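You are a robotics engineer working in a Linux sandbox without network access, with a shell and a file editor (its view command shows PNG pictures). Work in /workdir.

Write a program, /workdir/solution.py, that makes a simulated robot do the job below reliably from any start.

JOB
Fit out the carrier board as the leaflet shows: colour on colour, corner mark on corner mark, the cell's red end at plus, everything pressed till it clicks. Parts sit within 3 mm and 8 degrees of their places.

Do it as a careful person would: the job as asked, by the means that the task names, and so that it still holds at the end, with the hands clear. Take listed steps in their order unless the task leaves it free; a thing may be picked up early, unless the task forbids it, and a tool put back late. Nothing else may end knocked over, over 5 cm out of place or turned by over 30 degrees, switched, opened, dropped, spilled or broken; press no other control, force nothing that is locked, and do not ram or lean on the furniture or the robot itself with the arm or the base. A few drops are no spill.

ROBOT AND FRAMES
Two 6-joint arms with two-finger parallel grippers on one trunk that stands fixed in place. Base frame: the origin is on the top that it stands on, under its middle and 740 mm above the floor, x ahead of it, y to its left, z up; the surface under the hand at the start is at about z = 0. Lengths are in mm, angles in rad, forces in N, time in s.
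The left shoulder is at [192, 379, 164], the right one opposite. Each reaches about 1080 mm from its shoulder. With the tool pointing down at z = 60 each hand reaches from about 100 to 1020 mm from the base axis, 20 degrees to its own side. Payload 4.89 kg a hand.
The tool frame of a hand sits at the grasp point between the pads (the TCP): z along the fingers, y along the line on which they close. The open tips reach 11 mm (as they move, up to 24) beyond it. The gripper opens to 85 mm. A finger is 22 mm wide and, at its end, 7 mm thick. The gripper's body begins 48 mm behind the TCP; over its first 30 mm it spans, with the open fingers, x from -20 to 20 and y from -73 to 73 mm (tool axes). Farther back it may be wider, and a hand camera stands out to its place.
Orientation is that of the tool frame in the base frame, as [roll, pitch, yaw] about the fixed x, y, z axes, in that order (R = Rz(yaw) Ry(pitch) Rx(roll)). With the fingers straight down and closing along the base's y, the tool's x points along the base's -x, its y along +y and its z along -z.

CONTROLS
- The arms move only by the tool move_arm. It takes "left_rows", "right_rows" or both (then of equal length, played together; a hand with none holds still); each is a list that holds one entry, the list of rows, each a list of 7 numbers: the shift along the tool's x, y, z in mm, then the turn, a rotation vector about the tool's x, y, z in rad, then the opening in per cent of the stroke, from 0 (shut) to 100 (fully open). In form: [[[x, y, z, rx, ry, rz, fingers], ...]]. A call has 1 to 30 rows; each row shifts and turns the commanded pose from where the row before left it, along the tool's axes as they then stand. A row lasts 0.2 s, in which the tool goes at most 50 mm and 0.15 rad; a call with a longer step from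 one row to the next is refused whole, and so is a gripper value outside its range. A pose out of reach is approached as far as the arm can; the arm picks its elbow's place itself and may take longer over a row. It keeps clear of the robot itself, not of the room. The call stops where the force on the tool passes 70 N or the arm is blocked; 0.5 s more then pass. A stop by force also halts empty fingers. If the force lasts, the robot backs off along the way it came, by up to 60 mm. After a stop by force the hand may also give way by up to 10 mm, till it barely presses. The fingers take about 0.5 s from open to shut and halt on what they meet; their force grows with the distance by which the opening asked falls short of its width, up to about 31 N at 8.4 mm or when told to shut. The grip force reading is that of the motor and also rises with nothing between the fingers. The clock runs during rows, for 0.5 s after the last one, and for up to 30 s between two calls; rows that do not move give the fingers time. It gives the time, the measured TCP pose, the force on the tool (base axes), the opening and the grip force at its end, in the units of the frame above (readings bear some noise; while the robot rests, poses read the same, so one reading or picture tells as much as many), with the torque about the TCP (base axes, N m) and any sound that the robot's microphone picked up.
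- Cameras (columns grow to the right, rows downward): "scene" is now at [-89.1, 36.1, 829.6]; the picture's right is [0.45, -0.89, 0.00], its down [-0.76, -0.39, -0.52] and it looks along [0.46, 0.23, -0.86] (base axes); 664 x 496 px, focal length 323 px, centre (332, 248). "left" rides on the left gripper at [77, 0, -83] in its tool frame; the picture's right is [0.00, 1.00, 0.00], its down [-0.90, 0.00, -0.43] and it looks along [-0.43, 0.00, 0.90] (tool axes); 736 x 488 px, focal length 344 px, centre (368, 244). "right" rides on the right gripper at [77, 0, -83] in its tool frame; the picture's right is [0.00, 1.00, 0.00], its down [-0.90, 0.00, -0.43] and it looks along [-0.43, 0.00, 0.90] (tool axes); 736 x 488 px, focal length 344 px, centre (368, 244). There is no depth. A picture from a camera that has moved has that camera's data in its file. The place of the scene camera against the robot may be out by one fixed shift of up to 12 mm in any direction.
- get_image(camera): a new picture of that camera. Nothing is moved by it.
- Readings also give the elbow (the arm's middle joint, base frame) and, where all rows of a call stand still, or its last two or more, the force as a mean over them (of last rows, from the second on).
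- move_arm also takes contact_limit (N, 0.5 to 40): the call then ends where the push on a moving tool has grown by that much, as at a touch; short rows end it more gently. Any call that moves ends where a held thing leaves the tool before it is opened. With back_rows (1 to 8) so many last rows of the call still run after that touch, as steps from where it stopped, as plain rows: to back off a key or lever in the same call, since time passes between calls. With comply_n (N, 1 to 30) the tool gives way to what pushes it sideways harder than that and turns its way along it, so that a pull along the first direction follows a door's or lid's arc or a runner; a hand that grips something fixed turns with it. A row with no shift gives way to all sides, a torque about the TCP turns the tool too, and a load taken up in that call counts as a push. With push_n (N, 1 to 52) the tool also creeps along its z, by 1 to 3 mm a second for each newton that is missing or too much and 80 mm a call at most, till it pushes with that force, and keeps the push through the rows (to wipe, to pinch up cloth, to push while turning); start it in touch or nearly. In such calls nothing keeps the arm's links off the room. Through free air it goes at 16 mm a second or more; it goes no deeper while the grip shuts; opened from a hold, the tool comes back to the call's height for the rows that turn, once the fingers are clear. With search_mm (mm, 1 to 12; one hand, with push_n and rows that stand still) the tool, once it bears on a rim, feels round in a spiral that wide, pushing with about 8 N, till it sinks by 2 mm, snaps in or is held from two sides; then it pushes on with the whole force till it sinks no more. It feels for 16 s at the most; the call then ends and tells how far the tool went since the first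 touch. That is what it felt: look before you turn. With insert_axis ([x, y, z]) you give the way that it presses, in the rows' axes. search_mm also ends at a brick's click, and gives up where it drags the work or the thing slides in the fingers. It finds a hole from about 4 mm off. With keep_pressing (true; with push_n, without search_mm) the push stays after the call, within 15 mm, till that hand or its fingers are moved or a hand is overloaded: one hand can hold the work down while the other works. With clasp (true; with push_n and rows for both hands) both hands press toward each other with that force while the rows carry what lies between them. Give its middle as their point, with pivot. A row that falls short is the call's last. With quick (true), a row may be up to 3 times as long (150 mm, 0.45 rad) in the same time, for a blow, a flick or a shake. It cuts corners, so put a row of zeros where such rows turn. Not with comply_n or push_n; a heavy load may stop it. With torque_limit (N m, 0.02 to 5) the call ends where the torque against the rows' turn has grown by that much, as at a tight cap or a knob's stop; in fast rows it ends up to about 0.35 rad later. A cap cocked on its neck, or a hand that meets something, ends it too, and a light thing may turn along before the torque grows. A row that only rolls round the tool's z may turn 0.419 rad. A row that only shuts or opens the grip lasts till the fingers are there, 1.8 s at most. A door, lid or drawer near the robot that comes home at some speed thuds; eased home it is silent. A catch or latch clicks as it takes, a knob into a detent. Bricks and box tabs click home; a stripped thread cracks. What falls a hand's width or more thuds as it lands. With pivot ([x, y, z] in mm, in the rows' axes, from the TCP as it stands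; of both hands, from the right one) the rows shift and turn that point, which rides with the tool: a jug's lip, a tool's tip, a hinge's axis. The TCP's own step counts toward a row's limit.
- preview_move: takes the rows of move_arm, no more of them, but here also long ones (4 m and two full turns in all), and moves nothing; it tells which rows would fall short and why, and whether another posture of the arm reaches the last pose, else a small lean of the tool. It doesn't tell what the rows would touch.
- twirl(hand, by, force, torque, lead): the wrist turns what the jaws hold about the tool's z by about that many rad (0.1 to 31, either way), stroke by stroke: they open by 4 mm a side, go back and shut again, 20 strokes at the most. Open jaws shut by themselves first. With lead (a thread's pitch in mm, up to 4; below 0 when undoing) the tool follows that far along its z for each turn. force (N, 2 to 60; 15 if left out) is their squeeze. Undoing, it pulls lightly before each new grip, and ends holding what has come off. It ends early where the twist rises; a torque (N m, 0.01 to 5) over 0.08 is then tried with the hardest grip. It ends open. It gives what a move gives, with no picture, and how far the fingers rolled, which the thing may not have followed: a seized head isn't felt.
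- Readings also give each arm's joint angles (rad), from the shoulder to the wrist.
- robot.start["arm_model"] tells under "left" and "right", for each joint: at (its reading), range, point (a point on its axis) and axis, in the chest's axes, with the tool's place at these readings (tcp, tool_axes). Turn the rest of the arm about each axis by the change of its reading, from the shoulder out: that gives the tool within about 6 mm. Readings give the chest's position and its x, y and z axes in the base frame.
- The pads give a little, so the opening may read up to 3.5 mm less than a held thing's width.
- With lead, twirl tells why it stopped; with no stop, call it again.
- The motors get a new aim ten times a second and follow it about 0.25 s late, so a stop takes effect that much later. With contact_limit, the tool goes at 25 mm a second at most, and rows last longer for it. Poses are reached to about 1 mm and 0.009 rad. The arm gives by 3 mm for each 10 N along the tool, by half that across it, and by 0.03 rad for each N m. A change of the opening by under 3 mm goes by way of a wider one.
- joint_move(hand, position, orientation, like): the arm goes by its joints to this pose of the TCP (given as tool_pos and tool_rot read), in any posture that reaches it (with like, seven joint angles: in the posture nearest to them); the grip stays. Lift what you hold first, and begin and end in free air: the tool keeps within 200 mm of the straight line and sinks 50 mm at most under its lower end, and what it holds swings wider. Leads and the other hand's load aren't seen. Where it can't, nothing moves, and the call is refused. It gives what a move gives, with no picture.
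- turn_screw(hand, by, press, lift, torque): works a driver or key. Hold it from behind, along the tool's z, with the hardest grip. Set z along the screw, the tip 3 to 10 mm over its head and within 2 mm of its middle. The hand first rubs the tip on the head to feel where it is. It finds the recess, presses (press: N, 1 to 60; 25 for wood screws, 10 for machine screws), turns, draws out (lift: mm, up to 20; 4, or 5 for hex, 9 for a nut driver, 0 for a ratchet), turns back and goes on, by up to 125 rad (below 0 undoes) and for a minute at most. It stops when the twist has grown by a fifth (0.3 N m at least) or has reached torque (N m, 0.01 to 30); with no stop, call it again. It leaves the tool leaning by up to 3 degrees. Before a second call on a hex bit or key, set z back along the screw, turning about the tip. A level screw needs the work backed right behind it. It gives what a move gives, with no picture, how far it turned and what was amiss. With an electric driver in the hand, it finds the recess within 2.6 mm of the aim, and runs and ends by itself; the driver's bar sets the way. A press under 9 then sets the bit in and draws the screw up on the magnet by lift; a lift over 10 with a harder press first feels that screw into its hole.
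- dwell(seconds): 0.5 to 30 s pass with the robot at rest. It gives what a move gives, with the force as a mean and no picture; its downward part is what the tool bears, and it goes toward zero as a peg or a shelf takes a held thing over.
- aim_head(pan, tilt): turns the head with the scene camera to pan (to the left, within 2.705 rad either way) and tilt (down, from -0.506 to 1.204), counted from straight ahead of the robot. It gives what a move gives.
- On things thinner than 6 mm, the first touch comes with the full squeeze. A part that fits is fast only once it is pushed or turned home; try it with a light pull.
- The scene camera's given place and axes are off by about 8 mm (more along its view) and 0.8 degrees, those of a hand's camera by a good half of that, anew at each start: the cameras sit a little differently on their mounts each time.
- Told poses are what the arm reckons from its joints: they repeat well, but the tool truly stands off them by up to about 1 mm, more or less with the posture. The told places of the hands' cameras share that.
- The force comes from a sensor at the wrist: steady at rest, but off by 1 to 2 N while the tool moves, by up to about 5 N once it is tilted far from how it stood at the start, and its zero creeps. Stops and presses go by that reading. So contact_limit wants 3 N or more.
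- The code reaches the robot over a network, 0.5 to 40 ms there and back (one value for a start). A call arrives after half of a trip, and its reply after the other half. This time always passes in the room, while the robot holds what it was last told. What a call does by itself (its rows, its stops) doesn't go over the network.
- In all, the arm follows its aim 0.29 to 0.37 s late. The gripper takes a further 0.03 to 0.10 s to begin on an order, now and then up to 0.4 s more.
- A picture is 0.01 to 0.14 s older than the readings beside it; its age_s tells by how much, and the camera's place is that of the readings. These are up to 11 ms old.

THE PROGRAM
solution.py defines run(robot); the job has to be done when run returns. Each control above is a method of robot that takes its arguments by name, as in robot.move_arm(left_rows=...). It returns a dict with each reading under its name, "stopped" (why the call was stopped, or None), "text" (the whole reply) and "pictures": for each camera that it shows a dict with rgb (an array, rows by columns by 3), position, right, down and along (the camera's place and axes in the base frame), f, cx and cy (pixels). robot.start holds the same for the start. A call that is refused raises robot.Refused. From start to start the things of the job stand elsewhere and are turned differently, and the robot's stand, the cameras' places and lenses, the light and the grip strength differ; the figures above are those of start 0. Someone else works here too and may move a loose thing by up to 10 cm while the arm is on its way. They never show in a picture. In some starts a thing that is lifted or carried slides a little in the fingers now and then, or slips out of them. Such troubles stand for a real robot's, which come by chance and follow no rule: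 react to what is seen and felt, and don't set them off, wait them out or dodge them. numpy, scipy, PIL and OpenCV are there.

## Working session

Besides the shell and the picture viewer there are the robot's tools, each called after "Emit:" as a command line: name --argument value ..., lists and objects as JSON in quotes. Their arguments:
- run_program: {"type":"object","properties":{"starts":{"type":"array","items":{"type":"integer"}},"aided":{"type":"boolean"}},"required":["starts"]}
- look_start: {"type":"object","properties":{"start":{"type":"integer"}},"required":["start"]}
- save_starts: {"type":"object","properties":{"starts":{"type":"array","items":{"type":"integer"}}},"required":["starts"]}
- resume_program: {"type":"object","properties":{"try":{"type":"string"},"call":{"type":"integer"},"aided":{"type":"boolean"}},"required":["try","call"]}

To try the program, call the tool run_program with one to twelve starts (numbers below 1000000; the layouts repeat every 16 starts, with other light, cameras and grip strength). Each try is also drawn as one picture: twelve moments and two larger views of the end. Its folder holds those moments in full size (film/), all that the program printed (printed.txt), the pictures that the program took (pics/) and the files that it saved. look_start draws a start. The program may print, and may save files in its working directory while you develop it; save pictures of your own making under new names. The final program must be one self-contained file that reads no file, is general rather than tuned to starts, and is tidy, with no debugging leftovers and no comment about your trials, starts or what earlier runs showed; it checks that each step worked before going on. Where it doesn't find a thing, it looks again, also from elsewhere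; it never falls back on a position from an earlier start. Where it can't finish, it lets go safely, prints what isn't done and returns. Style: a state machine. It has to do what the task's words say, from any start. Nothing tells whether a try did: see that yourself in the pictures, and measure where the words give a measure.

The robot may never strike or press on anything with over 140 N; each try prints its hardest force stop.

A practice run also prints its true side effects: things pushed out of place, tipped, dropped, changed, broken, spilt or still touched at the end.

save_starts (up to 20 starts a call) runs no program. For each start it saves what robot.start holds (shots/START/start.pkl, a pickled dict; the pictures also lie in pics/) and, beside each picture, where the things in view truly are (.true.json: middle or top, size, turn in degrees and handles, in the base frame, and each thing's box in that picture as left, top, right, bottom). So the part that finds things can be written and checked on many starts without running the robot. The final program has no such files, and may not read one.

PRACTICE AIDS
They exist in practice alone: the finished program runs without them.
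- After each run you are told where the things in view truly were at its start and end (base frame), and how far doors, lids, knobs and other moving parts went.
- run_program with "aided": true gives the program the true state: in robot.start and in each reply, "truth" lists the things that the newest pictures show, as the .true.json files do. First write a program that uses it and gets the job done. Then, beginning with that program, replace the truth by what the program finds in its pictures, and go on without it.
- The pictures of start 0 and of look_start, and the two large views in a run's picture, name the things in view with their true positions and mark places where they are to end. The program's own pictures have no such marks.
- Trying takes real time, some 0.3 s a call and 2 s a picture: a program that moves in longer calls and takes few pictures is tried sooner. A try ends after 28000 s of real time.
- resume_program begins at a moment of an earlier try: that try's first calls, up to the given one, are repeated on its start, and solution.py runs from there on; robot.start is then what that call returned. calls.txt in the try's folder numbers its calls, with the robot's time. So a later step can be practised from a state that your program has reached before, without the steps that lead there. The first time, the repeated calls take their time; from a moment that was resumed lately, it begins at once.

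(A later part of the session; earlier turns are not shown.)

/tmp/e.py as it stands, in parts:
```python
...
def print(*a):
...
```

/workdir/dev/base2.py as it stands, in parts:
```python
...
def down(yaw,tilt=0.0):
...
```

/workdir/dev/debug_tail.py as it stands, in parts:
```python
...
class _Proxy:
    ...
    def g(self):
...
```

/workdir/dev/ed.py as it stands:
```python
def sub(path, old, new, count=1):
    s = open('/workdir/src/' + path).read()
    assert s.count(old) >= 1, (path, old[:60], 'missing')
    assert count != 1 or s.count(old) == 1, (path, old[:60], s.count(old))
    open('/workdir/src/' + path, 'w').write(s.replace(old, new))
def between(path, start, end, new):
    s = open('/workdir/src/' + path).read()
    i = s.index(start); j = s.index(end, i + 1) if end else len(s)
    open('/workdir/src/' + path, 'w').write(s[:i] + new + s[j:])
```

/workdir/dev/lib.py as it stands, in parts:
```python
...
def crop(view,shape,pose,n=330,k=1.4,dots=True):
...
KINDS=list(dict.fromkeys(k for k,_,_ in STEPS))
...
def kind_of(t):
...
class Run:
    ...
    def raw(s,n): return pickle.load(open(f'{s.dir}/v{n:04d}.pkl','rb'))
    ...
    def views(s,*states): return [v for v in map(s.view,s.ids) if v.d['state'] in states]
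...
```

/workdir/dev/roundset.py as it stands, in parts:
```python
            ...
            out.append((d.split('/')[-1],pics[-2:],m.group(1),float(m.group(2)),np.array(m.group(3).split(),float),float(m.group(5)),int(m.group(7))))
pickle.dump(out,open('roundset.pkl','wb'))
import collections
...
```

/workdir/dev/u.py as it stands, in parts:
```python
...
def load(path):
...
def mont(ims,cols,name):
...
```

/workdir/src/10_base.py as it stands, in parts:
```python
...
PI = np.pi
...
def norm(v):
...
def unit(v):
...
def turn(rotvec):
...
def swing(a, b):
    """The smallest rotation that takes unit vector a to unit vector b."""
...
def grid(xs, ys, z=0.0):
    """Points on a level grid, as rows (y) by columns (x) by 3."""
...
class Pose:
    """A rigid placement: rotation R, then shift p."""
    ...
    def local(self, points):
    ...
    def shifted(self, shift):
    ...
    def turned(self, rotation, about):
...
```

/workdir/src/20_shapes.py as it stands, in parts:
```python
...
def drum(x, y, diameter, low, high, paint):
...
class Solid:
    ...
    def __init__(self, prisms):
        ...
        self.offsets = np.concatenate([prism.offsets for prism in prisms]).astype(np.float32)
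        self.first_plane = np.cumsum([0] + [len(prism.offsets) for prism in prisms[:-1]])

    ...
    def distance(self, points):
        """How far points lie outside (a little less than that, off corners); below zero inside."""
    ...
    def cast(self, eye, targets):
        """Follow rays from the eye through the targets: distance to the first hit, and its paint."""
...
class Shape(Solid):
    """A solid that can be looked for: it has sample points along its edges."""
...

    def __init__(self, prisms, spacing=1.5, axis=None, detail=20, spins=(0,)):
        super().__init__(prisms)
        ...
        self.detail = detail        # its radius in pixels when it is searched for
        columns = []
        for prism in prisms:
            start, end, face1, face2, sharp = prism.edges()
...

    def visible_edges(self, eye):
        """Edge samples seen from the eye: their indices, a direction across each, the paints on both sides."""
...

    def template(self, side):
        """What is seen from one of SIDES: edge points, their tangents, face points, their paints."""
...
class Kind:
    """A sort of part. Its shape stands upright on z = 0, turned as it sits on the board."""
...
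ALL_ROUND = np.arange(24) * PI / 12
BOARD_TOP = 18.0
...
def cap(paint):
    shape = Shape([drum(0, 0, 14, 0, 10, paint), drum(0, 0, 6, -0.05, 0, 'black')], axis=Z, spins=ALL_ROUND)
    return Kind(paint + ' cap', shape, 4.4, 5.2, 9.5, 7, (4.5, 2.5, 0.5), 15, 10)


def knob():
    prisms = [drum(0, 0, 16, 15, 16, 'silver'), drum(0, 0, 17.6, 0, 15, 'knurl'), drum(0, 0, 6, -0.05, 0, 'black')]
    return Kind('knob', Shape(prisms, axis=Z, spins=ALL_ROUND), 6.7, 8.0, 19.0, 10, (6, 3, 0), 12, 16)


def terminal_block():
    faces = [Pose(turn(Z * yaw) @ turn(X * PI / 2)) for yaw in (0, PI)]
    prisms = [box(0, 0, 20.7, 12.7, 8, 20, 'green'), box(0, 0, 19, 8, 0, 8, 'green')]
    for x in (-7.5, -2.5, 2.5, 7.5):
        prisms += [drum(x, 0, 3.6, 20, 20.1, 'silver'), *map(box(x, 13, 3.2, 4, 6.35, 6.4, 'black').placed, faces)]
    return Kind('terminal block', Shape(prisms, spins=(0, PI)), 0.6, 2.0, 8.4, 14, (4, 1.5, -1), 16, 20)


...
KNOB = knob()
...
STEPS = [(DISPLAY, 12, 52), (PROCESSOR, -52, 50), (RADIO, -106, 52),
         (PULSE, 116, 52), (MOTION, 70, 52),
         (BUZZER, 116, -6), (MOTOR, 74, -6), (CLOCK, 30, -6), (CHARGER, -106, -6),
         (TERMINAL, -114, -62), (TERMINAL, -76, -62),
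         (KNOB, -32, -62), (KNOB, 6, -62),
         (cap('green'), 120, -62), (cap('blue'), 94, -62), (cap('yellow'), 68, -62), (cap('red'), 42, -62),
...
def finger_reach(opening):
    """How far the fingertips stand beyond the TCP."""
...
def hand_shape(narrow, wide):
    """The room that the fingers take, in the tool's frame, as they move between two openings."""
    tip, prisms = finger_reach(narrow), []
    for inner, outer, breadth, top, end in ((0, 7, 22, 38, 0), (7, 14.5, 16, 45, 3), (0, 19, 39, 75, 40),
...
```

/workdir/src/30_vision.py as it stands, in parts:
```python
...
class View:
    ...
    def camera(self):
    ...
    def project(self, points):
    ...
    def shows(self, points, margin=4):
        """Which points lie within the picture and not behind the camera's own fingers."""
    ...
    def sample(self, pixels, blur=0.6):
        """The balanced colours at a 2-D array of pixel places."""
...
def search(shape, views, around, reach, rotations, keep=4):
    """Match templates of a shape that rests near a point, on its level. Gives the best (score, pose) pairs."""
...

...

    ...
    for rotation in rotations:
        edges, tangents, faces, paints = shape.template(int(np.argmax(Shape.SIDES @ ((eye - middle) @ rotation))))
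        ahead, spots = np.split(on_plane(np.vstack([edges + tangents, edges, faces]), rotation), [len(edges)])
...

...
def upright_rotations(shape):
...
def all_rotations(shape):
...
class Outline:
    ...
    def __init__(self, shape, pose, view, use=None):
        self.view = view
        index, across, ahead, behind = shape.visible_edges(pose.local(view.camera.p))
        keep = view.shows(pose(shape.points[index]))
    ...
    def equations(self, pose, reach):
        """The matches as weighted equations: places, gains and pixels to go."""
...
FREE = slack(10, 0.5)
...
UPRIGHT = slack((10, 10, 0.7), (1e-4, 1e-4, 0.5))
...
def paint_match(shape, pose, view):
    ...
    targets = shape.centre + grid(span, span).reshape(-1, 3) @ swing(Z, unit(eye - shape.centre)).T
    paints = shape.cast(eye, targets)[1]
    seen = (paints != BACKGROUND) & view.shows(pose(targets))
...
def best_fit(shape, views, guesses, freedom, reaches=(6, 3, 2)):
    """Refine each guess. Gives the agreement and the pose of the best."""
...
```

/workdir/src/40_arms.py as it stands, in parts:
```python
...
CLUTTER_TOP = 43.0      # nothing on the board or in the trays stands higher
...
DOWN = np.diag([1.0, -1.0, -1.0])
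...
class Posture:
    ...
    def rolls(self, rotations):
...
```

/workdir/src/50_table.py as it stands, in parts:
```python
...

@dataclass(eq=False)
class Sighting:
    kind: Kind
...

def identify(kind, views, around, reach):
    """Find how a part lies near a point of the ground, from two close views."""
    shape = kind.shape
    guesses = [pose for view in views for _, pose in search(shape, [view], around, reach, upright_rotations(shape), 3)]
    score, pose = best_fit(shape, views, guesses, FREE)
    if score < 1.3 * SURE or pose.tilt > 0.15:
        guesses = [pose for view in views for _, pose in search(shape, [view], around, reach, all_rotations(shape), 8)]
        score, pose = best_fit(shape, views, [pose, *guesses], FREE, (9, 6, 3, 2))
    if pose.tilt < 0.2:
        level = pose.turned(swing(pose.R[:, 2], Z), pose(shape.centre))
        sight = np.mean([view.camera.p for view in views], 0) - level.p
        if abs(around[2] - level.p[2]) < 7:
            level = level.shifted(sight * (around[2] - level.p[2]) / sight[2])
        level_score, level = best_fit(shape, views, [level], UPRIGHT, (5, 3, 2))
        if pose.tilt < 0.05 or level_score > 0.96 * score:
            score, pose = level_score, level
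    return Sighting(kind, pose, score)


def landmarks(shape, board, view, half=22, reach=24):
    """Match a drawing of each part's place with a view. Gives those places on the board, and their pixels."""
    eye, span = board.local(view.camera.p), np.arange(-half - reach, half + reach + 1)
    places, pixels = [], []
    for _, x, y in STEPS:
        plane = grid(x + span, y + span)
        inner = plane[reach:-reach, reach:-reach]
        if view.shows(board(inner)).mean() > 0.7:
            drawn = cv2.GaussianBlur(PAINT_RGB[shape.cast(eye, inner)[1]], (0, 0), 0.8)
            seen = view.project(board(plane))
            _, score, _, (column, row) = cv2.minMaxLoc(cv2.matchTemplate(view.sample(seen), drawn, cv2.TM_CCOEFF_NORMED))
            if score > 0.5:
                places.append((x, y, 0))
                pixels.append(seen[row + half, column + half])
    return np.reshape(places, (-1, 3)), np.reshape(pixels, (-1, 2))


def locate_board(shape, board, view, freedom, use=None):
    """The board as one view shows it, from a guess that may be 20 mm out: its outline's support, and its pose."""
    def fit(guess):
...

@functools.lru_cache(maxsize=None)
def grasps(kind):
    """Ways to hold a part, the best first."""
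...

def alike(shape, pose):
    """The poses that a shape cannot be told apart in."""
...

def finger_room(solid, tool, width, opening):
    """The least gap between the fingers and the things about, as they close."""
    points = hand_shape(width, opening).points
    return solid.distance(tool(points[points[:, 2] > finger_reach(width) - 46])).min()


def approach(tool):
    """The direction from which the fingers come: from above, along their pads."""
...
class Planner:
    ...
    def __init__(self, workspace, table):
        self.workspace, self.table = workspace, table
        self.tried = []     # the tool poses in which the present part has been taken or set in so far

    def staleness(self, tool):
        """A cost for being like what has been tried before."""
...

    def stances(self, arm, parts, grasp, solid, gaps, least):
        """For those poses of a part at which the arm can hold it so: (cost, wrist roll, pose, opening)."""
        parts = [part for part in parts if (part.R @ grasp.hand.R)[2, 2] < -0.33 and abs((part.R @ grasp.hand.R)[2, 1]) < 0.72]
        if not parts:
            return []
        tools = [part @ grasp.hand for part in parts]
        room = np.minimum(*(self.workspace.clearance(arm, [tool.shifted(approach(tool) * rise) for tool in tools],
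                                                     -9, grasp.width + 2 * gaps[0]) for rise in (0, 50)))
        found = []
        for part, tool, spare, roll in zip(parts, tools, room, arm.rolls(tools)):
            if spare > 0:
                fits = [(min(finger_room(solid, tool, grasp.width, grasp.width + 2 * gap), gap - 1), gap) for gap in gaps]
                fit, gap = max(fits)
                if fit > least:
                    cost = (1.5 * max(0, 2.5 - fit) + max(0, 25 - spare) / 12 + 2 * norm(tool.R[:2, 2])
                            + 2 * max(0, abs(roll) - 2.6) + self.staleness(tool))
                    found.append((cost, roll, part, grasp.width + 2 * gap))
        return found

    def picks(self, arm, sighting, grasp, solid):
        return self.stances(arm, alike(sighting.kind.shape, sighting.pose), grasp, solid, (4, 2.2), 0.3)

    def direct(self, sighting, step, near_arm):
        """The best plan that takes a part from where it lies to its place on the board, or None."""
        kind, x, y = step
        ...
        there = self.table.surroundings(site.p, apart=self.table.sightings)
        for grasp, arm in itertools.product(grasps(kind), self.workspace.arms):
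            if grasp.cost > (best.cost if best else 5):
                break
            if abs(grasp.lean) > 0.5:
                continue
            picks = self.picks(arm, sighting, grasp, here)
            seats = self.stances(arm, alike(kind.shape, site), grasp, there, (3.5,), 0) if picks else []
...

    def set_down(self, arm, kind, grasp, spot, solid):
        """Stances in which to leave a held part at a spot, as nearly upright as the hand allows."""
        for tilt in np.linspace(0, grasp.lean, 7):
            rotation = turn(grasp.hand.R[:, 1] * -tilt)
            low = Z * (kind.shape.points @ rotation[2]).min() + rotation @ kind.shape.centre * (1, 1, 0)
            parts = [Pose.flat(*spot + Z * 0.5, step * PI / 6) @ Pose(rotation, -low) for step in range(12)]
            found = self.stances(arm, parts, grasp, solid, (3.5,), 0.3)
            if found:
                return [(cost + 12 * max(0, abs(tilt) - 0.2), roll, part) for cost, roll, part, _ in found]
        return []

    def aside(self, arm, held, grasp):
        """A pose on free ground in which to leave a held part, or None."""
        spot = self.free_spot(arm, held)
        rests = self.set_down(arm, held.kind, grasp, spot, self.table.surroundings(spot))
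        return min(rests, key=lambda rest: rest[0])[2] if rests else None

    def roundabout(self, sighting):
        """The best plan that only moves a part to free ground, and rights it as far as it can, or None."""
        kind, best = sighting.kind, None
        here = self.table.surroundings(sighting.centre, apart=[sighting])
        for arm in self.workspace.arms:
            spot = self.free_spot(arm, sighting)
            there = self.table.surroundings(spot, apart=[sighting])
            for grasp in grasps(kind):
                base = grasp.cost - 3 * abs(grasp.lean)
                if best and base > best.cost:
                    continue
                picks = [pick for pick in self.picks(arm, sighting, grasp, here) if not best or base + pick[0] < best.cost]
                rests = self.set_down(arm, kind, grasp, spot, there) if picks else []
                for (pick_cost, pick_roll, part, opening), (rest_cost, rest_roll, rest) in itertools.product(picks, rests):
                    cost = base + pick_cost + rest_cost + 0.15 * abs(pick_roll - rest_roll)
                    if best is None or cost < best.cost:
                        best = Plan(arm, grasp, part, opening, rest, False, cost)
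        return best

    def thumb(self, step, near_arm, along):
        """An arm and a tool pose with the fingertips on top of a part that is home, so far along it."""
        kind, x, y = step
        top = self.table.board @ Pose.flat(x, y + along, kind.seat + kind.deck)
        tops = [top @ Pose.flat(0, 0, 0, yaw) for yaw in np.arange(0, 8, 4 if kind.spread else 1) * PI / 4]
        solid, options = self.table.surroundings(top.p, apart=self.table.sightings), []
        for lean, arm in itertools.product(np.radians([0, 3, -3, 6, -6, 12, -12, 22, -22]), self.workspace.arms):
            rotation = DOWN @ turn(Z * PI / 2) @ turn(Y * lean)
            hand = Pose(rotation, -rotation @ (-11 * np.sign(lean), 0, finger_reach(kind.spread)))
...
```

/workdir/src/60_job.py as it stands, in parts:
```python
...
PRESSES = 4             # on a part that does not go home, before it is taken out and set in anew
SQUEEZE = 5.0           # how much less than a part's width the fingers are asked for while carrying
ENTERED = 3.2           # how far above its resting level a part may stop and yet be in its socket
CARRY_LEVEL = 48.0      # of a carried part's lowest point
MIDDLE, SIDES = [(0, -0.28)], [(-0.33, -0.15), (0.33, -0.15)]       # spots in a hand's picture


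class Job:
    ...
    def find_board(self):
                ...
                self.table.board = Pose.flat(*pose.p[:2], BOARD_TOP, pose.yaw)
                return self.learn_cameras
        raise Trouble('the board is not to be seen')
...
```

View /workdir/pics/a.png

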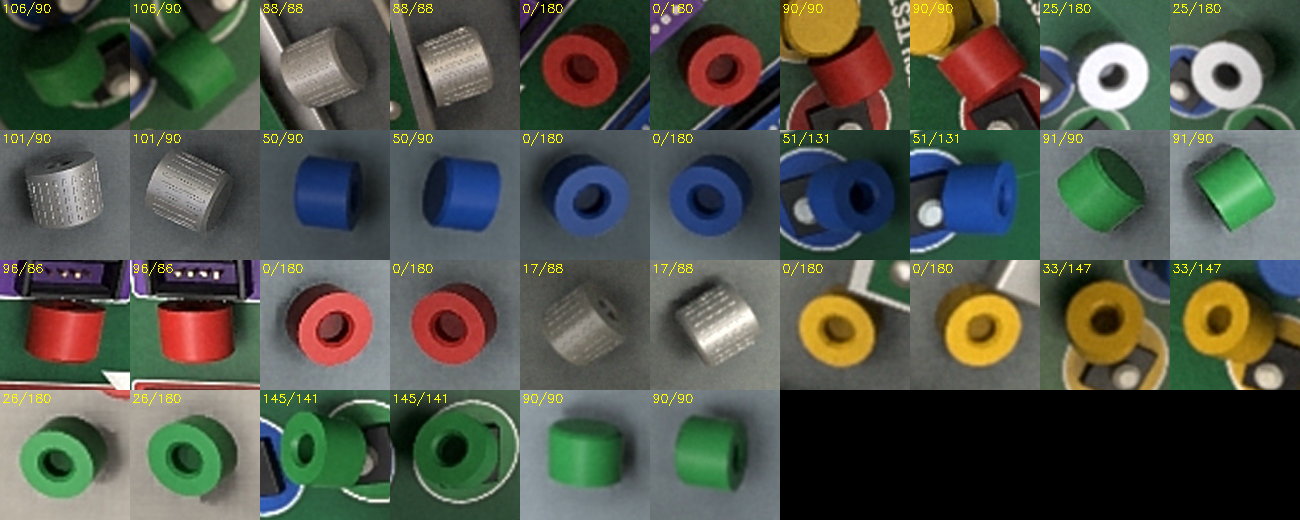

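```bash
cd /workdir/dev; cp -r ../src src_025; python - <<'E'
from ed import *
sub('20_shapes.py', "Shape([drum(0, 0, 14, 0, 10, paint), drum(0, 0, 6, -0.05, 0, 'black')], axis=Z", "Shape([drum(0, 0, 14, 0, 10, paint)], axis=Z")
sub('20_shapes.py', "drum(0, 0, 6, -0.05, 0, 'black')]\n    return Kind('knob'", "drum(0, 0, 17.6, -0.05, 0, 'silver')]\n    return Kind('knob'")
between('50_table.py', 'def identify(', 'def landmarks(', '''def identify(kind, views, around, reach):
    """Find how a part lies near a point of the ground, from two close views."""
    def guesses(rotations, keep):
        return [pose for view in views for _, pose in search(shape, [view], around, reach, rotations, keep)]

    shape, flat = kind.shape, []
    score, pose = best_fit(shape, views, guesses(upright_rotations(shape), 3), FREE)
    if score < 1.3 * SURE or pose.tilt > 0.15:
        if shape.axis is Z:
            flat = guesses([np.eye(3)], 1) + guesses(turn(ALL_ROUND[:, None] * Z) @ turn(X * PI / 2), 4)
        score, pose = best_fit(shape, views, [pose, *flat, *guesses(all_rotations(shape), 8)], FREE, (9, 6, 3, 2))
    if pose.tilt < 0.2:
        level = pose.turned(swing(pose.R[:, 2], Z), pose(shape.centre))
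        sight, drop = np.mean([view.camera.p for view in views], 0) - level.p, level.p[2] - around[2]
        flat.append(level.shifted(-sight * drop / sight[2]) if abs(drop) < 7 else level)
    if flat:
        flat_score, flat_pose = best_fit(shape, views, flat, UPRIGHT, (5, 3, 2))
        if pose.tilt < 0.05 or flat_score > (0.88 if shape.axis is Z else 0.96) * score:
            score, pose = flat_score, flat_pose
    if shape.axis is Z and bore_on_top(shape, pose, views) > 0:
        pose = pose.turned(turn(pose.R[:, 0] * PI), pose(shape.centre))
    return Sighting(kind, pose, score)


def bore_on_top(shape, pose, views):
    """Above zero if a round part's bore, a dark disc, seems to be at its top, below zero if at its foot."""
    circle, votes = np.column_stack([np.cos(ALL_ROUND), np.sin(ALL_ROUND), 0 * ALL_ROUND]), 0
    for view, (end, level) in itertools.product(views, ((1, shape.high[2]), (-1, 0))):
        facing = end * unit(pose.local(view.camera.p) - Z * level)[2]
        rings = pose(np.array([1.4, 2.2, 4.6, 5.4])[:, None, None] * circle + Z * level)
        if facing > 0.1 and view.shows(rings).all():
            inner, outer = np.split(norm(view.sample(view.project(rings), 0.4)) + 10, 2)
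            shade = 1 - np.percentile(inner, 25) / np.percentile(outer, 30)
            votes += end * np.clip(shade - 0.08, -0.08, 0.16) * (facing - 0.1)
    return votes


''')
E
cat > roundtest.py <<'E'
from lib import *
out=pickle.load(open('roundset.pkl','rb')); ims=[]; V=[]
for i,o in enumerate(out):
    if o[6]<10 and i%int(sys.argv[1]): continue
    r=Run(o[0]); k=next(k for k in KINDS if k.name==o[2]); vs=[r.view(n) for n in o[1]]
    t=min([t for t in vs[1].d['truth'] if kind_of(t) is k],key=lambda t:norm(t['centre']-o[4]))
    T=Table(); T.leaflet,T.board,T.trays=r.leaflet,Pose(*vs[1].d['board']),r.trays
    s=identify(k,vs,T.on_floor(np.array(t['centre'])+(3,-2,0)),16); b=bore_on_top(k.shape,s.pose,vs)
    e=s.centre-t['centre']; bad=abs(np.degrees(s.pose.tilt)-o[6])>10 or norm(e)>2.5 or s.score<.4
    V.append((o[6],b,s.score))
    if bad or b>-.01:
        print(o[0][1:].replace('_start',':'),o[1][1],o[2],f'{o[3]}>{s.score:.2f} t{np.degrees(s.pose.tilt):.0f}/{o[6]} b{b:.3f}',e.round(1),'BAD'*int(bad))
        if bad: ims+=[crop(v,k.shape,s.pose,130,1.5) for v in vs]
V=np.array(V)
for lo,hi in((0,10),(60,120),(160,181)): m=(V[:,0]>=lo)&(V[:,0]<hi); print(lo,m.sum(),np.percentile(V[m,1],[0,50,90,100]).round(3),np.percentile(V[m,2],[0,10,50]).round(2))
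if ims: mont(ims,10,'a')
E
time python roundtest.py 3
```

```text
19:3 700 green cap 0.48>0.49 t90/89 b-0.004 [0.9 0.5 0.4] 
22:23 491 knob 0.49>0.50 t17/88 b-0.133 [ 0.5 -0.7  0.1] BAD
24:49 1016 knob 0.51>0.65 t167/180 b-0.270 [ 1.6 -1.1 -1.2] BAD
24:50 1059 blue cap 0.55>0.49 t180/157 b-0.255 [-1.2  0.6 -3.1] BAD
24:55 941 blue cap 0.56>0.56 t0/0 b-0.128 [-0.6  0.4 -3.1] BAD
24:57 607 knob 0.42>0.37 t0/88 b-0.127 [-1.2  0.4 -1.7] BAD
24:57 621 knob 0.43>0.46 t22/90 b-0.128 [ 0.6 -1.4 -2.7] BAD
24:57 635 knob 0.4>0.38 t0/88 b-0.125 [-1.7  0.2 -2.3] BAD
24:57 649 knob 0.41>0.42 t0/88 b-0.128 [-0.8 -0.9 -0.5] BAD
24:57 663 knob 0.43>0.48 t18/88 b-0.126 [-1.4  0.8 -0.4] BAD
24:57 691 knob 0.49>0.48 t9/88 b-0.128 [-1.2 -0.5 -3.3] BAD
24:57 759 knob 0.42>0.38 t0/88 b-0.127 [ 0.5 -1.9  0. ] BAD
24:57 779 knob 0.41>0.42 t9/88 b-0.131 [-0.4 -1.  -2. ] BAD
24:57 807 knob 0.47>0.46 t12/90 b-0.120 [ 1.5 -0.8 -3.2] BAD
0 80 [-0.132 -0.127 -0.117 -0.097] [0.5  0.62 0.7 ]
60 21 [-0.133 -0.056 -0.011 -0.004] [0.37 0.38 0.48]
160 33 [-0.27  -0.257 -0.255 -0.249] [0.56 0.63 0.73]
real	1m10.319s
user	1m9.498s
sys	0m0.732s
```

View /workdir/pics/a.png

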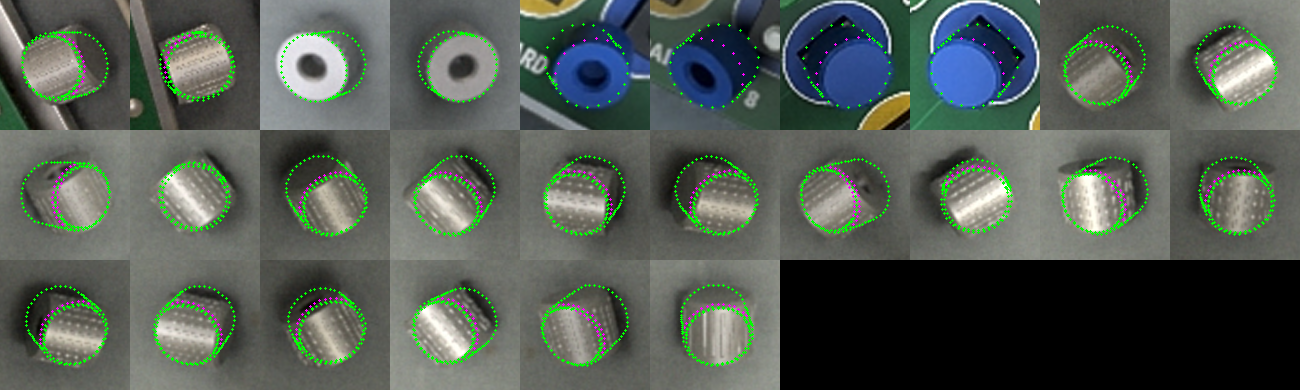

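```bash
cd /workdir/dev; python - <<'E'
from ed import *
between('20_shapes.py', 'def knob():', 'def terminal_block', '''def knob():
    """Bare metal: bright where it faces up, dull elsewhere."""
    def shape(ends, side, lying=None):
        prisms = [drum(0, 0, 16, 15, 16, ends), drum(0, 0, 17.6, 0, 15, side), drum(0, 0, 17.6, -0.05, 0, ends)]
        return Shape(prisms, axis=Z, spins=ALL_ROUND, lying=lying)

    return Kind('knob', shape('silver', 'dull', shape('dull', 'silver')), 6.7, 8.0, 19.0, 10, (6, 3, 0), 12, 16)


''')
sub('20_shapes.py', "'knurl'", "'dull'")
sub('20_shapes.py', "detail=20, spins=(0,)):", "detail=20, spins=(0,), lying=None):")
sub('20_shapes.py', "        columns = []\n", "        self.lying = lying or self  # how it looks on its side\n        columns = []\n")
sub('20_shapes.py', "    def visible_edges(self, eye):", '''    def look(self, rotation):
        return self if abs(rotation[2, 2]) > 0.7 else self.lying

    def visible_edges(self, eye):''')
sub('30_vision.py', "        edges, tangents, faces, paints = shape.template(int(np.argmax(Shape.SIDES @ ((eye - middle) @ rotation))))", "        side = int(np.argmax(Shape.SIDES @ ((eye - middle) @ rotation)))\n        edges, tangents, faces, paints = shape.look(rotation).template(side)")
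sub('30_vision.py', "        self.view = view\n", "        self.view, shape = view, shape.look(pose.R)\n")
sub('30_vision.py', "    paints = shape.cast(eye, targets)[1]", "    paints = shape.look(pose.R).cast(eye, targets)[1]")
sub('50_table.py', "(0.88 if shape.axis is Z else 0.96)", "(0.85 if shape.axis is Z and around[2] < BOARD_TOP else 0.96)")
E
time python roundtest.py 3
```

```text
19:3 700 green cap 0.48>0.49 t90/89 b-0.004 [0.9 0.5 0.4] 
24:49 1016 knob 0.51>0.65 t167/180 b-0.270 [ 1.6 -1.1 -1.2] BAD
24:50 1059 blue cap 0.55>0.52 t173/157 b-0.247 [-1.1  0.5 -3.1] BAD
24:55 941 blue cap 0.56>0.56 t0/0 b-0.128 [-0.6  0.4 -3.1] BAD
24:57 663 knob 0.43>0.54 t90/88 b-0.005 [-0.4  0.4 -0.1] 
0 80 [-0.132 -0.127 -0.117 -0.097] [0.5  0.62 0.7 ]
60 21 [-0.056 -0.026 -0.01  -0.004] [0.44 0.47 0.54]
160 33 [-0.27  -0.257 -0.255 -0.249] [0.56 0.63 0.73]
real	1m6.536s
user	1m6.121s
sys	0m0.624s
```

View /workdir/pics/a.png

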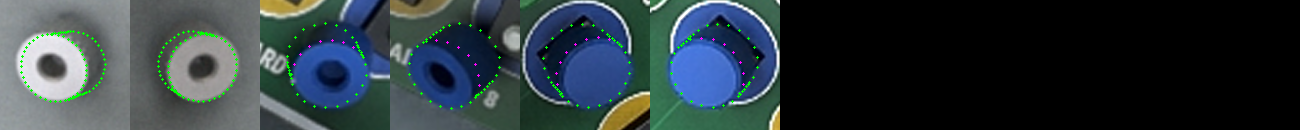

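```bash
cd /workdir/dev; python - <<'E'
from ed import *
sub('50_table.py', "flat = guesses([np.eye(3)], 1) +", "flat = guesses([np.eye(3), DOWN], 2) +")
sub('50_table.py', "    if score < 1.3 * SURE or pose.tilt > 0.15:", "    if score < 1.3 * SURE or pose.tilt > 0.15 or upside_down(shape, pose, views):")
sub('50_table.py', "if pose.tilt < 0.05 or flat_score > (0.85 if shape.axis is Z and around[2] < BOARD_TOP else 0.96) * score:",
 "likely = around[2] < BOARD_TOP and (shape.axis is Z or pose.tilt < 0.05)\n        if flat_score > (0.8 if likely else 0.96) * score:")
sub('50_table.py', "if shape.axis is Z and bore_on_top(shape, pose, views) > 0:", "if upside_down(shape, pose, views):")
between('50_table.py', 'def bore_on_top', '    circle, votes', '''def upside_down(shape, pose, views):
    """Whether a knob's or cap's bore, a dark disc, is at the end that the pose takes for its top."""
''')
sub('50_table.py', "    return votes\n", "    return shape.axis is Z and votes > 0\n")

between('50_table.py', '@functools.lru_cache(maxsize=None)\ndef grasps', 'def alike', '''def bite(shape, hand, tip):
    """What fingers that reach so far close on: its middle and width, and how far it lies within both pads."""
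    points = hand.local(shape.points)
    inside, across = np.minimum(11 - abs(points[:, 0]), tip - points[:, 2]), points[:, 1]
    low, high = across.min(where=inside > -1, initial=0), across.max(where=inside > -1, initial=0)
    touched = [points[(abs(across - side) < 0.2) & (inside > 1), ::2] for side in (low, high)]
    if not all(len(side) and np.ptp(side, axis=0).max() > 2.5 for side in touched):
        return 0, 0, 0
    return (low + high) / 2, round(high - low), min(inside[abs(across - side) < 0.2].max() for side in (low, high))


@functools.lru_cache(maxsize=None)
def grasps(kind, upright):
    """Ways to hold a part, the best first: those in which it can be fitted, or else any by which it can be moved."""
    shape, found = kind.shape, []
    frames = [turn(Z * quarter * PI / 2) @ DOWN for quarter in range(1 if shape.axis is Z else 4)]
    leans, offsets, depths = (0, 12, 22), (0, 4, 7.5, 13, 20), kind.depths
    if not upright:
        frames += [] if kind.spread or shape.axis is X else [frame @ turn(X * PI / 2) for frame in frames]
        leans, offsets, depths = range(0, 181, 15), (0, 3, 6, 9, 12, 16, 21), (7, 5, 3.2, 1.5, 0, -2, -4)
    for frame, lean, offset, depth in itertools.product(frames, np.radians(both_ways(leans)), both_ways(offsets), depths):
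        rotation = frame @ turn(Y * lean)
        tips = Pose(rotation, Z * kind.hold - rotation @ (offset, 0, -depth))
        middle, width, within = bite(shape, tips, 0)
        if within > 2.4 and width > SQUEEZE:
            cost = 3 * abs(lean) * upright + 0.2 * abs(offset) + 0.4 * max(0, (5.5 if kind.spread else 6.5) - within) ** 2
            found.append(Grasp(tips.shifted(rotation @ (0, middle, -finger_reach(width))), width, lean, cost))
    return sorted(found, key=lambda grasp: grasp.cost)


def both_ways(values):
    return sorted({sign * value for value in values for sign in (1, -1)}, key=abs)


''')
between('50_table.py', 'def finger_room', 'def approach', '''def finger_room(solid, tool, width, opening):
    """The least gap between the hand and the things about, as the fingers close."""
    points = tool(hand_shape(width, opening).points)
    return solid.distance(points[points[:, 2] < max(CLUTTER_TOP, points[:, 2].min() + 3)]).min()


''')
sub('20_shapes.py', '''    """The room that the fingers take, in the tool's frame, as they move between two openings."""
    tip, prisms = finger_reach(narrow), []''', '''    """The room that the hand takes, in the tool's frame, as its fingers move between two openings."""
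    tip, prisms = finger_reach(narrow), [drum(0, 0, 84, -150, -78, 'black')]''')
sub('60_job.py', "SQUEEZE = 5.0           # how much less than a part's width the fingers are asked for while carrying\n", "")
sub('50_table.py', "@dataclass\nclass Grasp:", "SQUEEZE = 5.0       # how much less than a part's width the fingers are asked for while carrying\n\n\n@dataclass\nclass Grasp:")
E
sed -i 's/; b=bore_on_top(k.shape,s.pose,vs)/; b=-1/' roundtest.py; python roundtest.py 3; python - <<'E'
from lib import *
for k in KINDS[:12]+KINDS[-1:]:
    t=time.time(); a=grasps(k,True); b=grasps(k,False); print(k.name,len(a),len(b),sorted({g.width for g in a}),sorted({g.width for g in b}),[round(g.cost,1) for g in a[:10:2]],round(time.time()-t,1))
E
```

```text
21:10 549 yellow cap 0.83>0.85 t3/0 b-1.000 [ 0.1 -3.3 -5. ] BAD
21:10 616 yellow cap 0.82>0.82 t2/0 b-1.000 [ 0.1 -3.  -4.6] BAD
0 80 [-1. -1. -1. -1.] [0.5  0.62 0.71]
60 21 [-1. -1. -1. -1.] [0.44 0.47 0.54]
160 33 [-1. -1. -1. -1.] [0.57 0.63 0.73]
display 476 5960 [42, 46] [36, 40, 41, 42, 46] [np.float64(0.0), np.float64(0.0), np.float64(0.6), np.float64(0.6), np.float64(0.6)] 0.5
processor 476 5928 [30, 52] [28, 30, 42, 47, 52] [np.float64(0.0), np.float64(0.0), np.float64(0.6), np.float64(0.6), np.float64(0.6)] 0.5
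radio 436 5680 [24, 36] [22, 24, 26, 31, 36] [np.float64(0.0), np.float64(0.0), np.float64(0.6), np.float64(0.6), np.float64(0.6)] 0.5
pulse sensor 436 5440 [22, 30] [20, 22, 25, 30] [np.float64(0.0), np.float64(0.0), np.float64(0.6), np.float64(0.6), np.float64(0.6)] 0.4
motion sensor 396 5216 [22, 24] [14, 19, 20, 22, 24] [np.float64(0.0), np.float64(0.0), np.float64(0.6), np.float64(0.6), np.float64(0.6)] 0.4
buzzer 396 5220 [22] [12, 17, 20, 22] [np.float64(0.0), np.float64(0.0), np.float64(0.6), np.float64(0.6), np.float64(0.6)] 0.4
motor 424 5288 [22, 28] [18, 20, 22, 23, 28] [np.float64(0.0), np.float64(0.0), np.float64(0.6), np.float64(0.6), np.float64(0.6)] 0.5
clock 396 5335 [26] [16, 21, 24, 26] [np.float64(0.0), np.float64(0.0), np.float64(0.6), np.float64(0.6), np.float64(0.6)] 0.5
charger 436 5560 [24, 32] [22, 24, 27, 32] [np.float64(0.0), np.float64(0.0), np.float64(0.6), np.float64(0.6), np.float64(0.6)] 0.5
terminal block 428 13116 [13, 21] [8, 13, 19, 20, 21] [np.float64(0.0), np.float64(0.0), np.float64(0.0), np.float64(0.0), np.float64(0.6)] 0.9
knob 75 2704 [18] [16, 18] [np.float64(0.0), np.float64(0.6), np.float64(0.6), np.float64(0.8), np.float64(0.8)] 0.2
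green cap 50 2280 [14] [10, 14] [np.float64(0.0), np.float64(0.6), np.float64(0.8), np.float64(0.9), np.float64(1.2)] 0.2
cell 252 4754 [14, 49] [14, 48, 49] [np.float64(0.0), np.float64(0.6), np.float64(0.6), np.float64(0.8), np.float64(0.8)] 0.5
```

```bash
cd /workdir/dev; python - <<'E'
from lib import *
r=Run('024_start49'); B=Pose(*r.raw(max(n for n in r.ids if n<734))['board'])
print(B.local([304,-50,54]))
ims=[]
def cr(v,c,hw):
    return crop(v,KNOB.shape,Pose(np.eye(3),c-KNOB.shape.centre),300,hw/KNOB.shape.radius,False)
for n in [n for n in r.ids if 722<n<734]: ims.append(cr(r.view(n),np.array([304,-50,22.]),30))
vs=r.views('learn_cameras')
for v,(x,y) in zip(vs[1::2]*2,[(130,80),(-130,-80),(0,80),(0,-80),(130,-80)]):
    sp=np.linspace(-15,15,300); im=np.clip(v.sample(v.project(r.board(grid(x+sp,y-sp,0)))),0,255).astype(np.uint8); cv2.drawMarker(im,(150,150),(255,0,0),0,10); cv2.putText(im,f'{x},{y}',(4,16),0,.5,(255,255,0),1); ims.append(im)
mont(ims,4,'a')
E
```

```text
[-10.75419927 -77.90272295  36.        ]
```

View /workdir/pics/a.png

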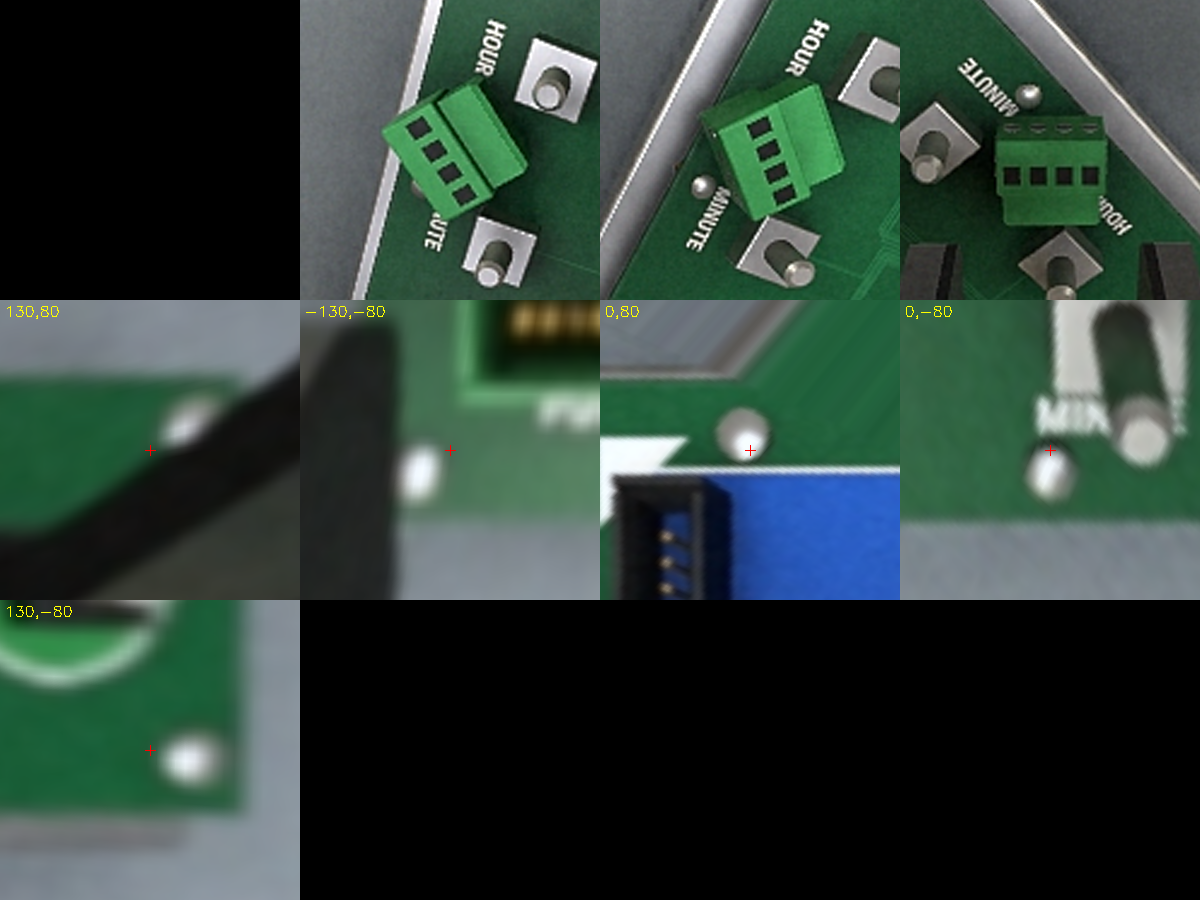

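```bash
cd /workdir/dev; python - <<'E'
from ed import *
sub('50_table.py', "likely = around[2] < BOARD_TOP and (shape.axis is Z or pose.tilt < 0.05)\n        if flat_score > (0.8 if likely else 0.96) * score:",
 "on_ground = 0 if pose.tilt < 0.06 else 0.8 if shape.axis is Z else 0.96     # on the board it may be perched\n        if flat_score > score * (on_ground if around[2] < BOARD_TOP else 0.96):")
sub('20_shapes.py', "        self.first_plane =", "        self.corners = np.vstack([prism.top for prism in prisms])\n        self.first_plane =")
between('50_table.py', 'def finger_room', 'def approach', '''def finger_room(solid, tool, width, opening):
    """The least gap between the hand and the things about, as the fingers close."""
    hand = hand_shape(width, opening)
    points = tool(hand.points)
    points = points[points[:, 2] < max(CLUTTER_TOP, points[:, 2].min() + 3)]
    return min(solid.distance(points).min(), hand.distance(tool.local(solid.corners)).min())


def leavings(grasp):
    """Rotations in which a held part can be set down, each with a cost: upright, on its side, or upside down."""
    leans = np.radians(both_ways((0, 15, 30, 45, 55)))
    rotations = turn(leans[:, None] * Y) @ DOWN @ grasp.hand.R.T
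    tilts = np.arccos(np.clip(rotations[:, 2, 2], -0.1, 1))
    costs = 1.5 * abs(leans) + 3 * tilts + 8 * (tilts > 0.6) + 10 * (tilts > 1.65)
    return [(costs[index], rotations[index]) for index in np.argsort(costs)]


''')
between('50_table.py', '    def stances', '    def picks', '''    def stances(self, arm, parts, grasp, solid, gaps, least):
        """For those poses of a part at which the arm can hold it so: (cost, wrist roll, pose, opening)."""
        def promising(tool):
            return tool.R[2, 2] < -0.33 and abs(tool.R[2, 1]) < 0.72 and solid.distance(tool(tips)).min() > least

        tips = grid([-11, 0, 11], [-grasp.width / 2 - 3, grasp.width / 2 + 3], finger_reach(grasp.width))
        parts = [part for part in parts if promising(part @ grasp.hand)]
        if not parts:
            return []
        tools = [part @ grasp.hand for part in parts]
        room = np.minimum(*(self.workspace.clearance(arm, [tool.shifted(approach(tool) * rise) for tool in tools],
                                                     -9, grasp.width + 2 * gaps[0]) for rise in (0, 50)))
        found = []
        for part, tool, spare, roll in zip(parts, tools, room, arm.rolls(tools)):
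            if spare > 0:
                fit, gap = max((min(finger_room(solid, tool, grasp.width, grasp.width + 2 * gap), gap - 1), gap)
                               for gap in gaps)
                if fit > least:
                    cost = (1.5 * max(0, 2.5 - fit) + max(0, 25 - spare) / 12 + 2 * max(0, abs(roll) - 2.6)
                            + 2 * norm(tool.R[:2, 2]) + self.staleness(tool))
                    found.append((cost, roll, part, grasp.width + 2 * gap))
        return found

''')
sub('50_table.py', "solid, (4, 2.2), 0.3)", "solid, (4, 2.4, 1.5), 0.3)")
sub('50_table.py', "itertools.product(grasps(kind), self.workspace.arms):", "itertools.product(grasps(kind, True), self.workspace.arms):")
sub('50_table.py', '''            if abs(grasp.lean) > 0.5:
                continue
''', '')
sub('50_table.py', "(best.cost if best else 5)", "(best.cost if best else 6)")
between('50_table.py', '    def set_down', '    def aside', '''    def set_down(self, arm, kind, grasp, spot, solid):
        """Stances in which to leave a held part at a spot, as nearly upright as the hand allows."""
        for price, rotation in leavings(grasp):
            low = Z * (kind.shape.points @ rotation[2]).min() + rotation @ kind.shape.centre * (1, 1, 0)
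            parts = [Pose.flat(*spot + Z * 0.5, step * PI / 6) @ Pose(rotation, -low) for step in range(12)]
            found = self.stances(arm, parts, grasp, solid, (3.5,), 0.3)
            if found:
                return [(cost + price, roll, part) for cost, roll, part, _ in found]
        return []

''')
between('50_table.py', '    def roundabout', '    def thumb', '''    def roundabout(self, sighting):
        """The best plan that only moves a part to free ground, and rights it as far as it can, or None."""
        def least_cost(grasp):
            """The more often the fingers have missed the part, the more it matters that they come from straight above."""
            sink = max(-rotations[:, 2] @ grasp.hand.R[:, 2])
            return grasp.cost + 12 * self.misses * (1 - sink) if sink > 0.33 else np.inf

        kind, best = sighting.kind, None
        rotations = np.array([pose.R for pose in alike(kind.shape, sighting.pose)])
        options = [(cost + leavings(grasp)[0][0], cost, grasp) for grasp in grasps(kind, False)
                   if (cost := least_cost(grasp)) < np.inf]
        here = self.table.surroundings(sighting.centre, 170, [sighting])
        for arm in self.workspace.arms:
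            spot = self.free_spot(arm, sighting)
            there = self.table.surroundings(spot, 170, [sighting])
            for bound, base, grasp in sorted(options, key=lambda option: option[0]):
                if best and bound + 4 > best.cost:
                    break
                picks = [pick for pick in self.picks(arm, sighting, grasp, here) if not best or bound + pick[0] < best.cost]
                rests = self.set_down(arm, kind, grasp, spot, there) if picks else []
                for (pick_cost, pick_roll, part, opening), (rest_cost, rest_roll, rest) in itertools.product(picks, rests):
                    cost = base + pick_cost + rest_cost + 0.15 * abs(pick_roll - rest_roll)
                    if best is None or cost < best.cost:
                        best = Plan(arm, grasp, part, opening, rest, False, cost)
        return best

''')
sub('50_table.py', "has been taken or set in so far\n", "has been taken or set in so far\n        self.misses = 0     # how often the fingers have failed to get it where it lies now\n")
sub('50_table.py', "self.table.surroundings(spot))", "self.table.surroundings(spot, 170))")
E
cat > tumbleplan.py <<'E'
from lib import *
import types
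from scipy.spatial import ConvexHull
def stable(k):
    P=np.vstack([np.vstack([p.top,p.bottom]) for p in k.shape.prisms if norm(p.top[0]-p.bottom[0])>.2])
    if k.shape.axis is Z: return [np.eye(3),turn(X*PI/2),DOWN]
    if k.shape.axis is X: return [np.eye(3)]
    vol=[(ConvexHull(np.vstack([p.top,p.bottom])).volume,np.vstack([p.top,p.bottom]).mean(0)) for p in k.shape.prisms]; c=sum(v*m for v,m in vol)/sum(v for v,m in vol)
    H=ConvexHull(P); out=[]
    for e in H.equations:
        q=c-(e[:3]@c+e[3])*e[:3]
        if (H.equations[:,:3]@q+H.equations[:,3]).max()<1e-6 and all(e[:3]@n<.9 for n in out): out.append(e[:3])
    return [swing(n,-Z) for n in out]
def world(run,lay):
    r=Run(run); ws=Workspace(types.SimpleNamespace(start=pickle.load(open(f'/workdir/shots/{lay}/start.pkl','rb')))); ws.furnish(r.leaflet)
    T=Table(); T.leaflet,T.board,T.trays=r.leaflet,r.board,r.trays; return ws,T,Planner(ws,T)
def show(p,k):
    if not p: return 'NONE'
    t=p.pick@p.grasp.hand
    return f"{'D' if p.direct else ''}{np.degrees(p.goal.tilt):.0f}(w{p.grasp.width} a{180-np.degrees(t.tilt):.0f} b{bite(k.shape,p.grasp.hand,finger_reach(p.grasp.width))[2]:.1f})"
if __name__=='__main__':
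    ws,T,P=world('026_start201',9)
    for k in KINDS[:12]+KINDS[-1:]:
        step=next(s for s in STEPS if s[0] is k); o=[]
        for R in stable(k):
            if R[2,2]>.99: continue
            R=turn(Z*.7)@R; s=Sighting(k,Pose(R,(380,-160,4-(k.shape.points@R[2]).min())),1); T.sightings=[s]
            t0=time.time(); p=P.direct(s,step,ws.arms[1]) or P.roundabout(s); o.append(f'{np.degrees(s.pose.tilt):.0f}>{show(p,k)} {time.time()-t0:.0f}s')
        print(k.name,*o,sep=' | ',flush=True)
E
time python tumbleplan.py
```

```text
display | 84>0(w46 a54 b6.5) 1s | 84>D0(w46 a62 b7.1) 0s | 180>75(w40 a60 b5.2) 0s
processor | 84>15(w52 a39 b9.2) 1s | 84>D0(w52 a62 b5.0) 0s | 180>75(w28 a60 b5.2) 0s
radio | 84>0(w36 a39 b5.7) 1s | 84>D0(w36 a62 b5.0) 0s | 180>80(w22 a45 b5.3) 0s
pulse sensor | 84>0(w30 a39 b5.8) 1s | 84>D0(w30 a62 b4.7) 0s | 180>90(w20 a45 b5.3) 0s
motion sensor | 60>D0(w22 a49 b4.6) 0s | 60>D0(w22 a49 b4.6) 0s | 84>D0(w24 a62 b4.7) 0s | 84>0(w24 a39 b5.8) 1s | 180>90(w20 a60 b5.2) 0s
buzzer | 119>15(w22 a59 b5.7) 1s | 119>20(w22 a44 b9.1) 0s | 119>30(w22 a44 b9.1) 0s | 119>20(w22 a44 b9.1) 0s | 137>75(w22 a38 b5.3) 1s | 137>65(w22 a38 b5.3) 1s | 135>30(w22 a65 b6.7) 0s | 137>65(w22 a38 b5.3) 1s | 90>0(w22 a45 b5.8) 0s | 90>0(w22 a45 b5.8) 0s | 90>0(w22 a45 b5.8) 0s | 90>0(w22 a45 b5.8) 0s | 180>75(w22 a60 b5.3) 0s
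motor | 60>D0(w22 a60 b5.8) 0s | 60>D0(w22 a39 b4.7) 0s | 84>0(w28 a39 b5.8) 1s | 84>D0(w28 a62 b4.7) 0s | 180>90(w20 a60 b5.2) 0s
clock | 61>D0(w26 a61 b5.8) 0s | 61>D0(w26 a39 b4.8) 0s | 84>D0(w26 a62 b4.8) 0s | 84>15(w26 a39 b8.3) 1s | 171>90(w24 a51 b5.2) 0s
charger | 109>0(w24 a64 b5.0) 1s | 84>0(w32 a39 b5.7) 0s | 84>D0(w32 a62 b5.0) 0s | 174>80(w22 a39 b5.2) 0s
terminal block | 180>80(w13 a45 b7.0) 2s | 90>15(w21 a30 b6.1) 0s | 90>0(w13 a45 b10.4) 1s | 90>0(w13 a45 b10.4) 1s | 90>5(w21 a30 b6.1) 0s
knob | 90>0(w18 a60 b6.1) 1s | 180>90(w18 a45 b5.6) 2s
green cap | 90>15(w14 a60 b4.4) 1s | 180>165(w14 a15 b7.0) 2s
cell
real	0m26.810s
user	0m34.371s
sys	0m0.251s
```

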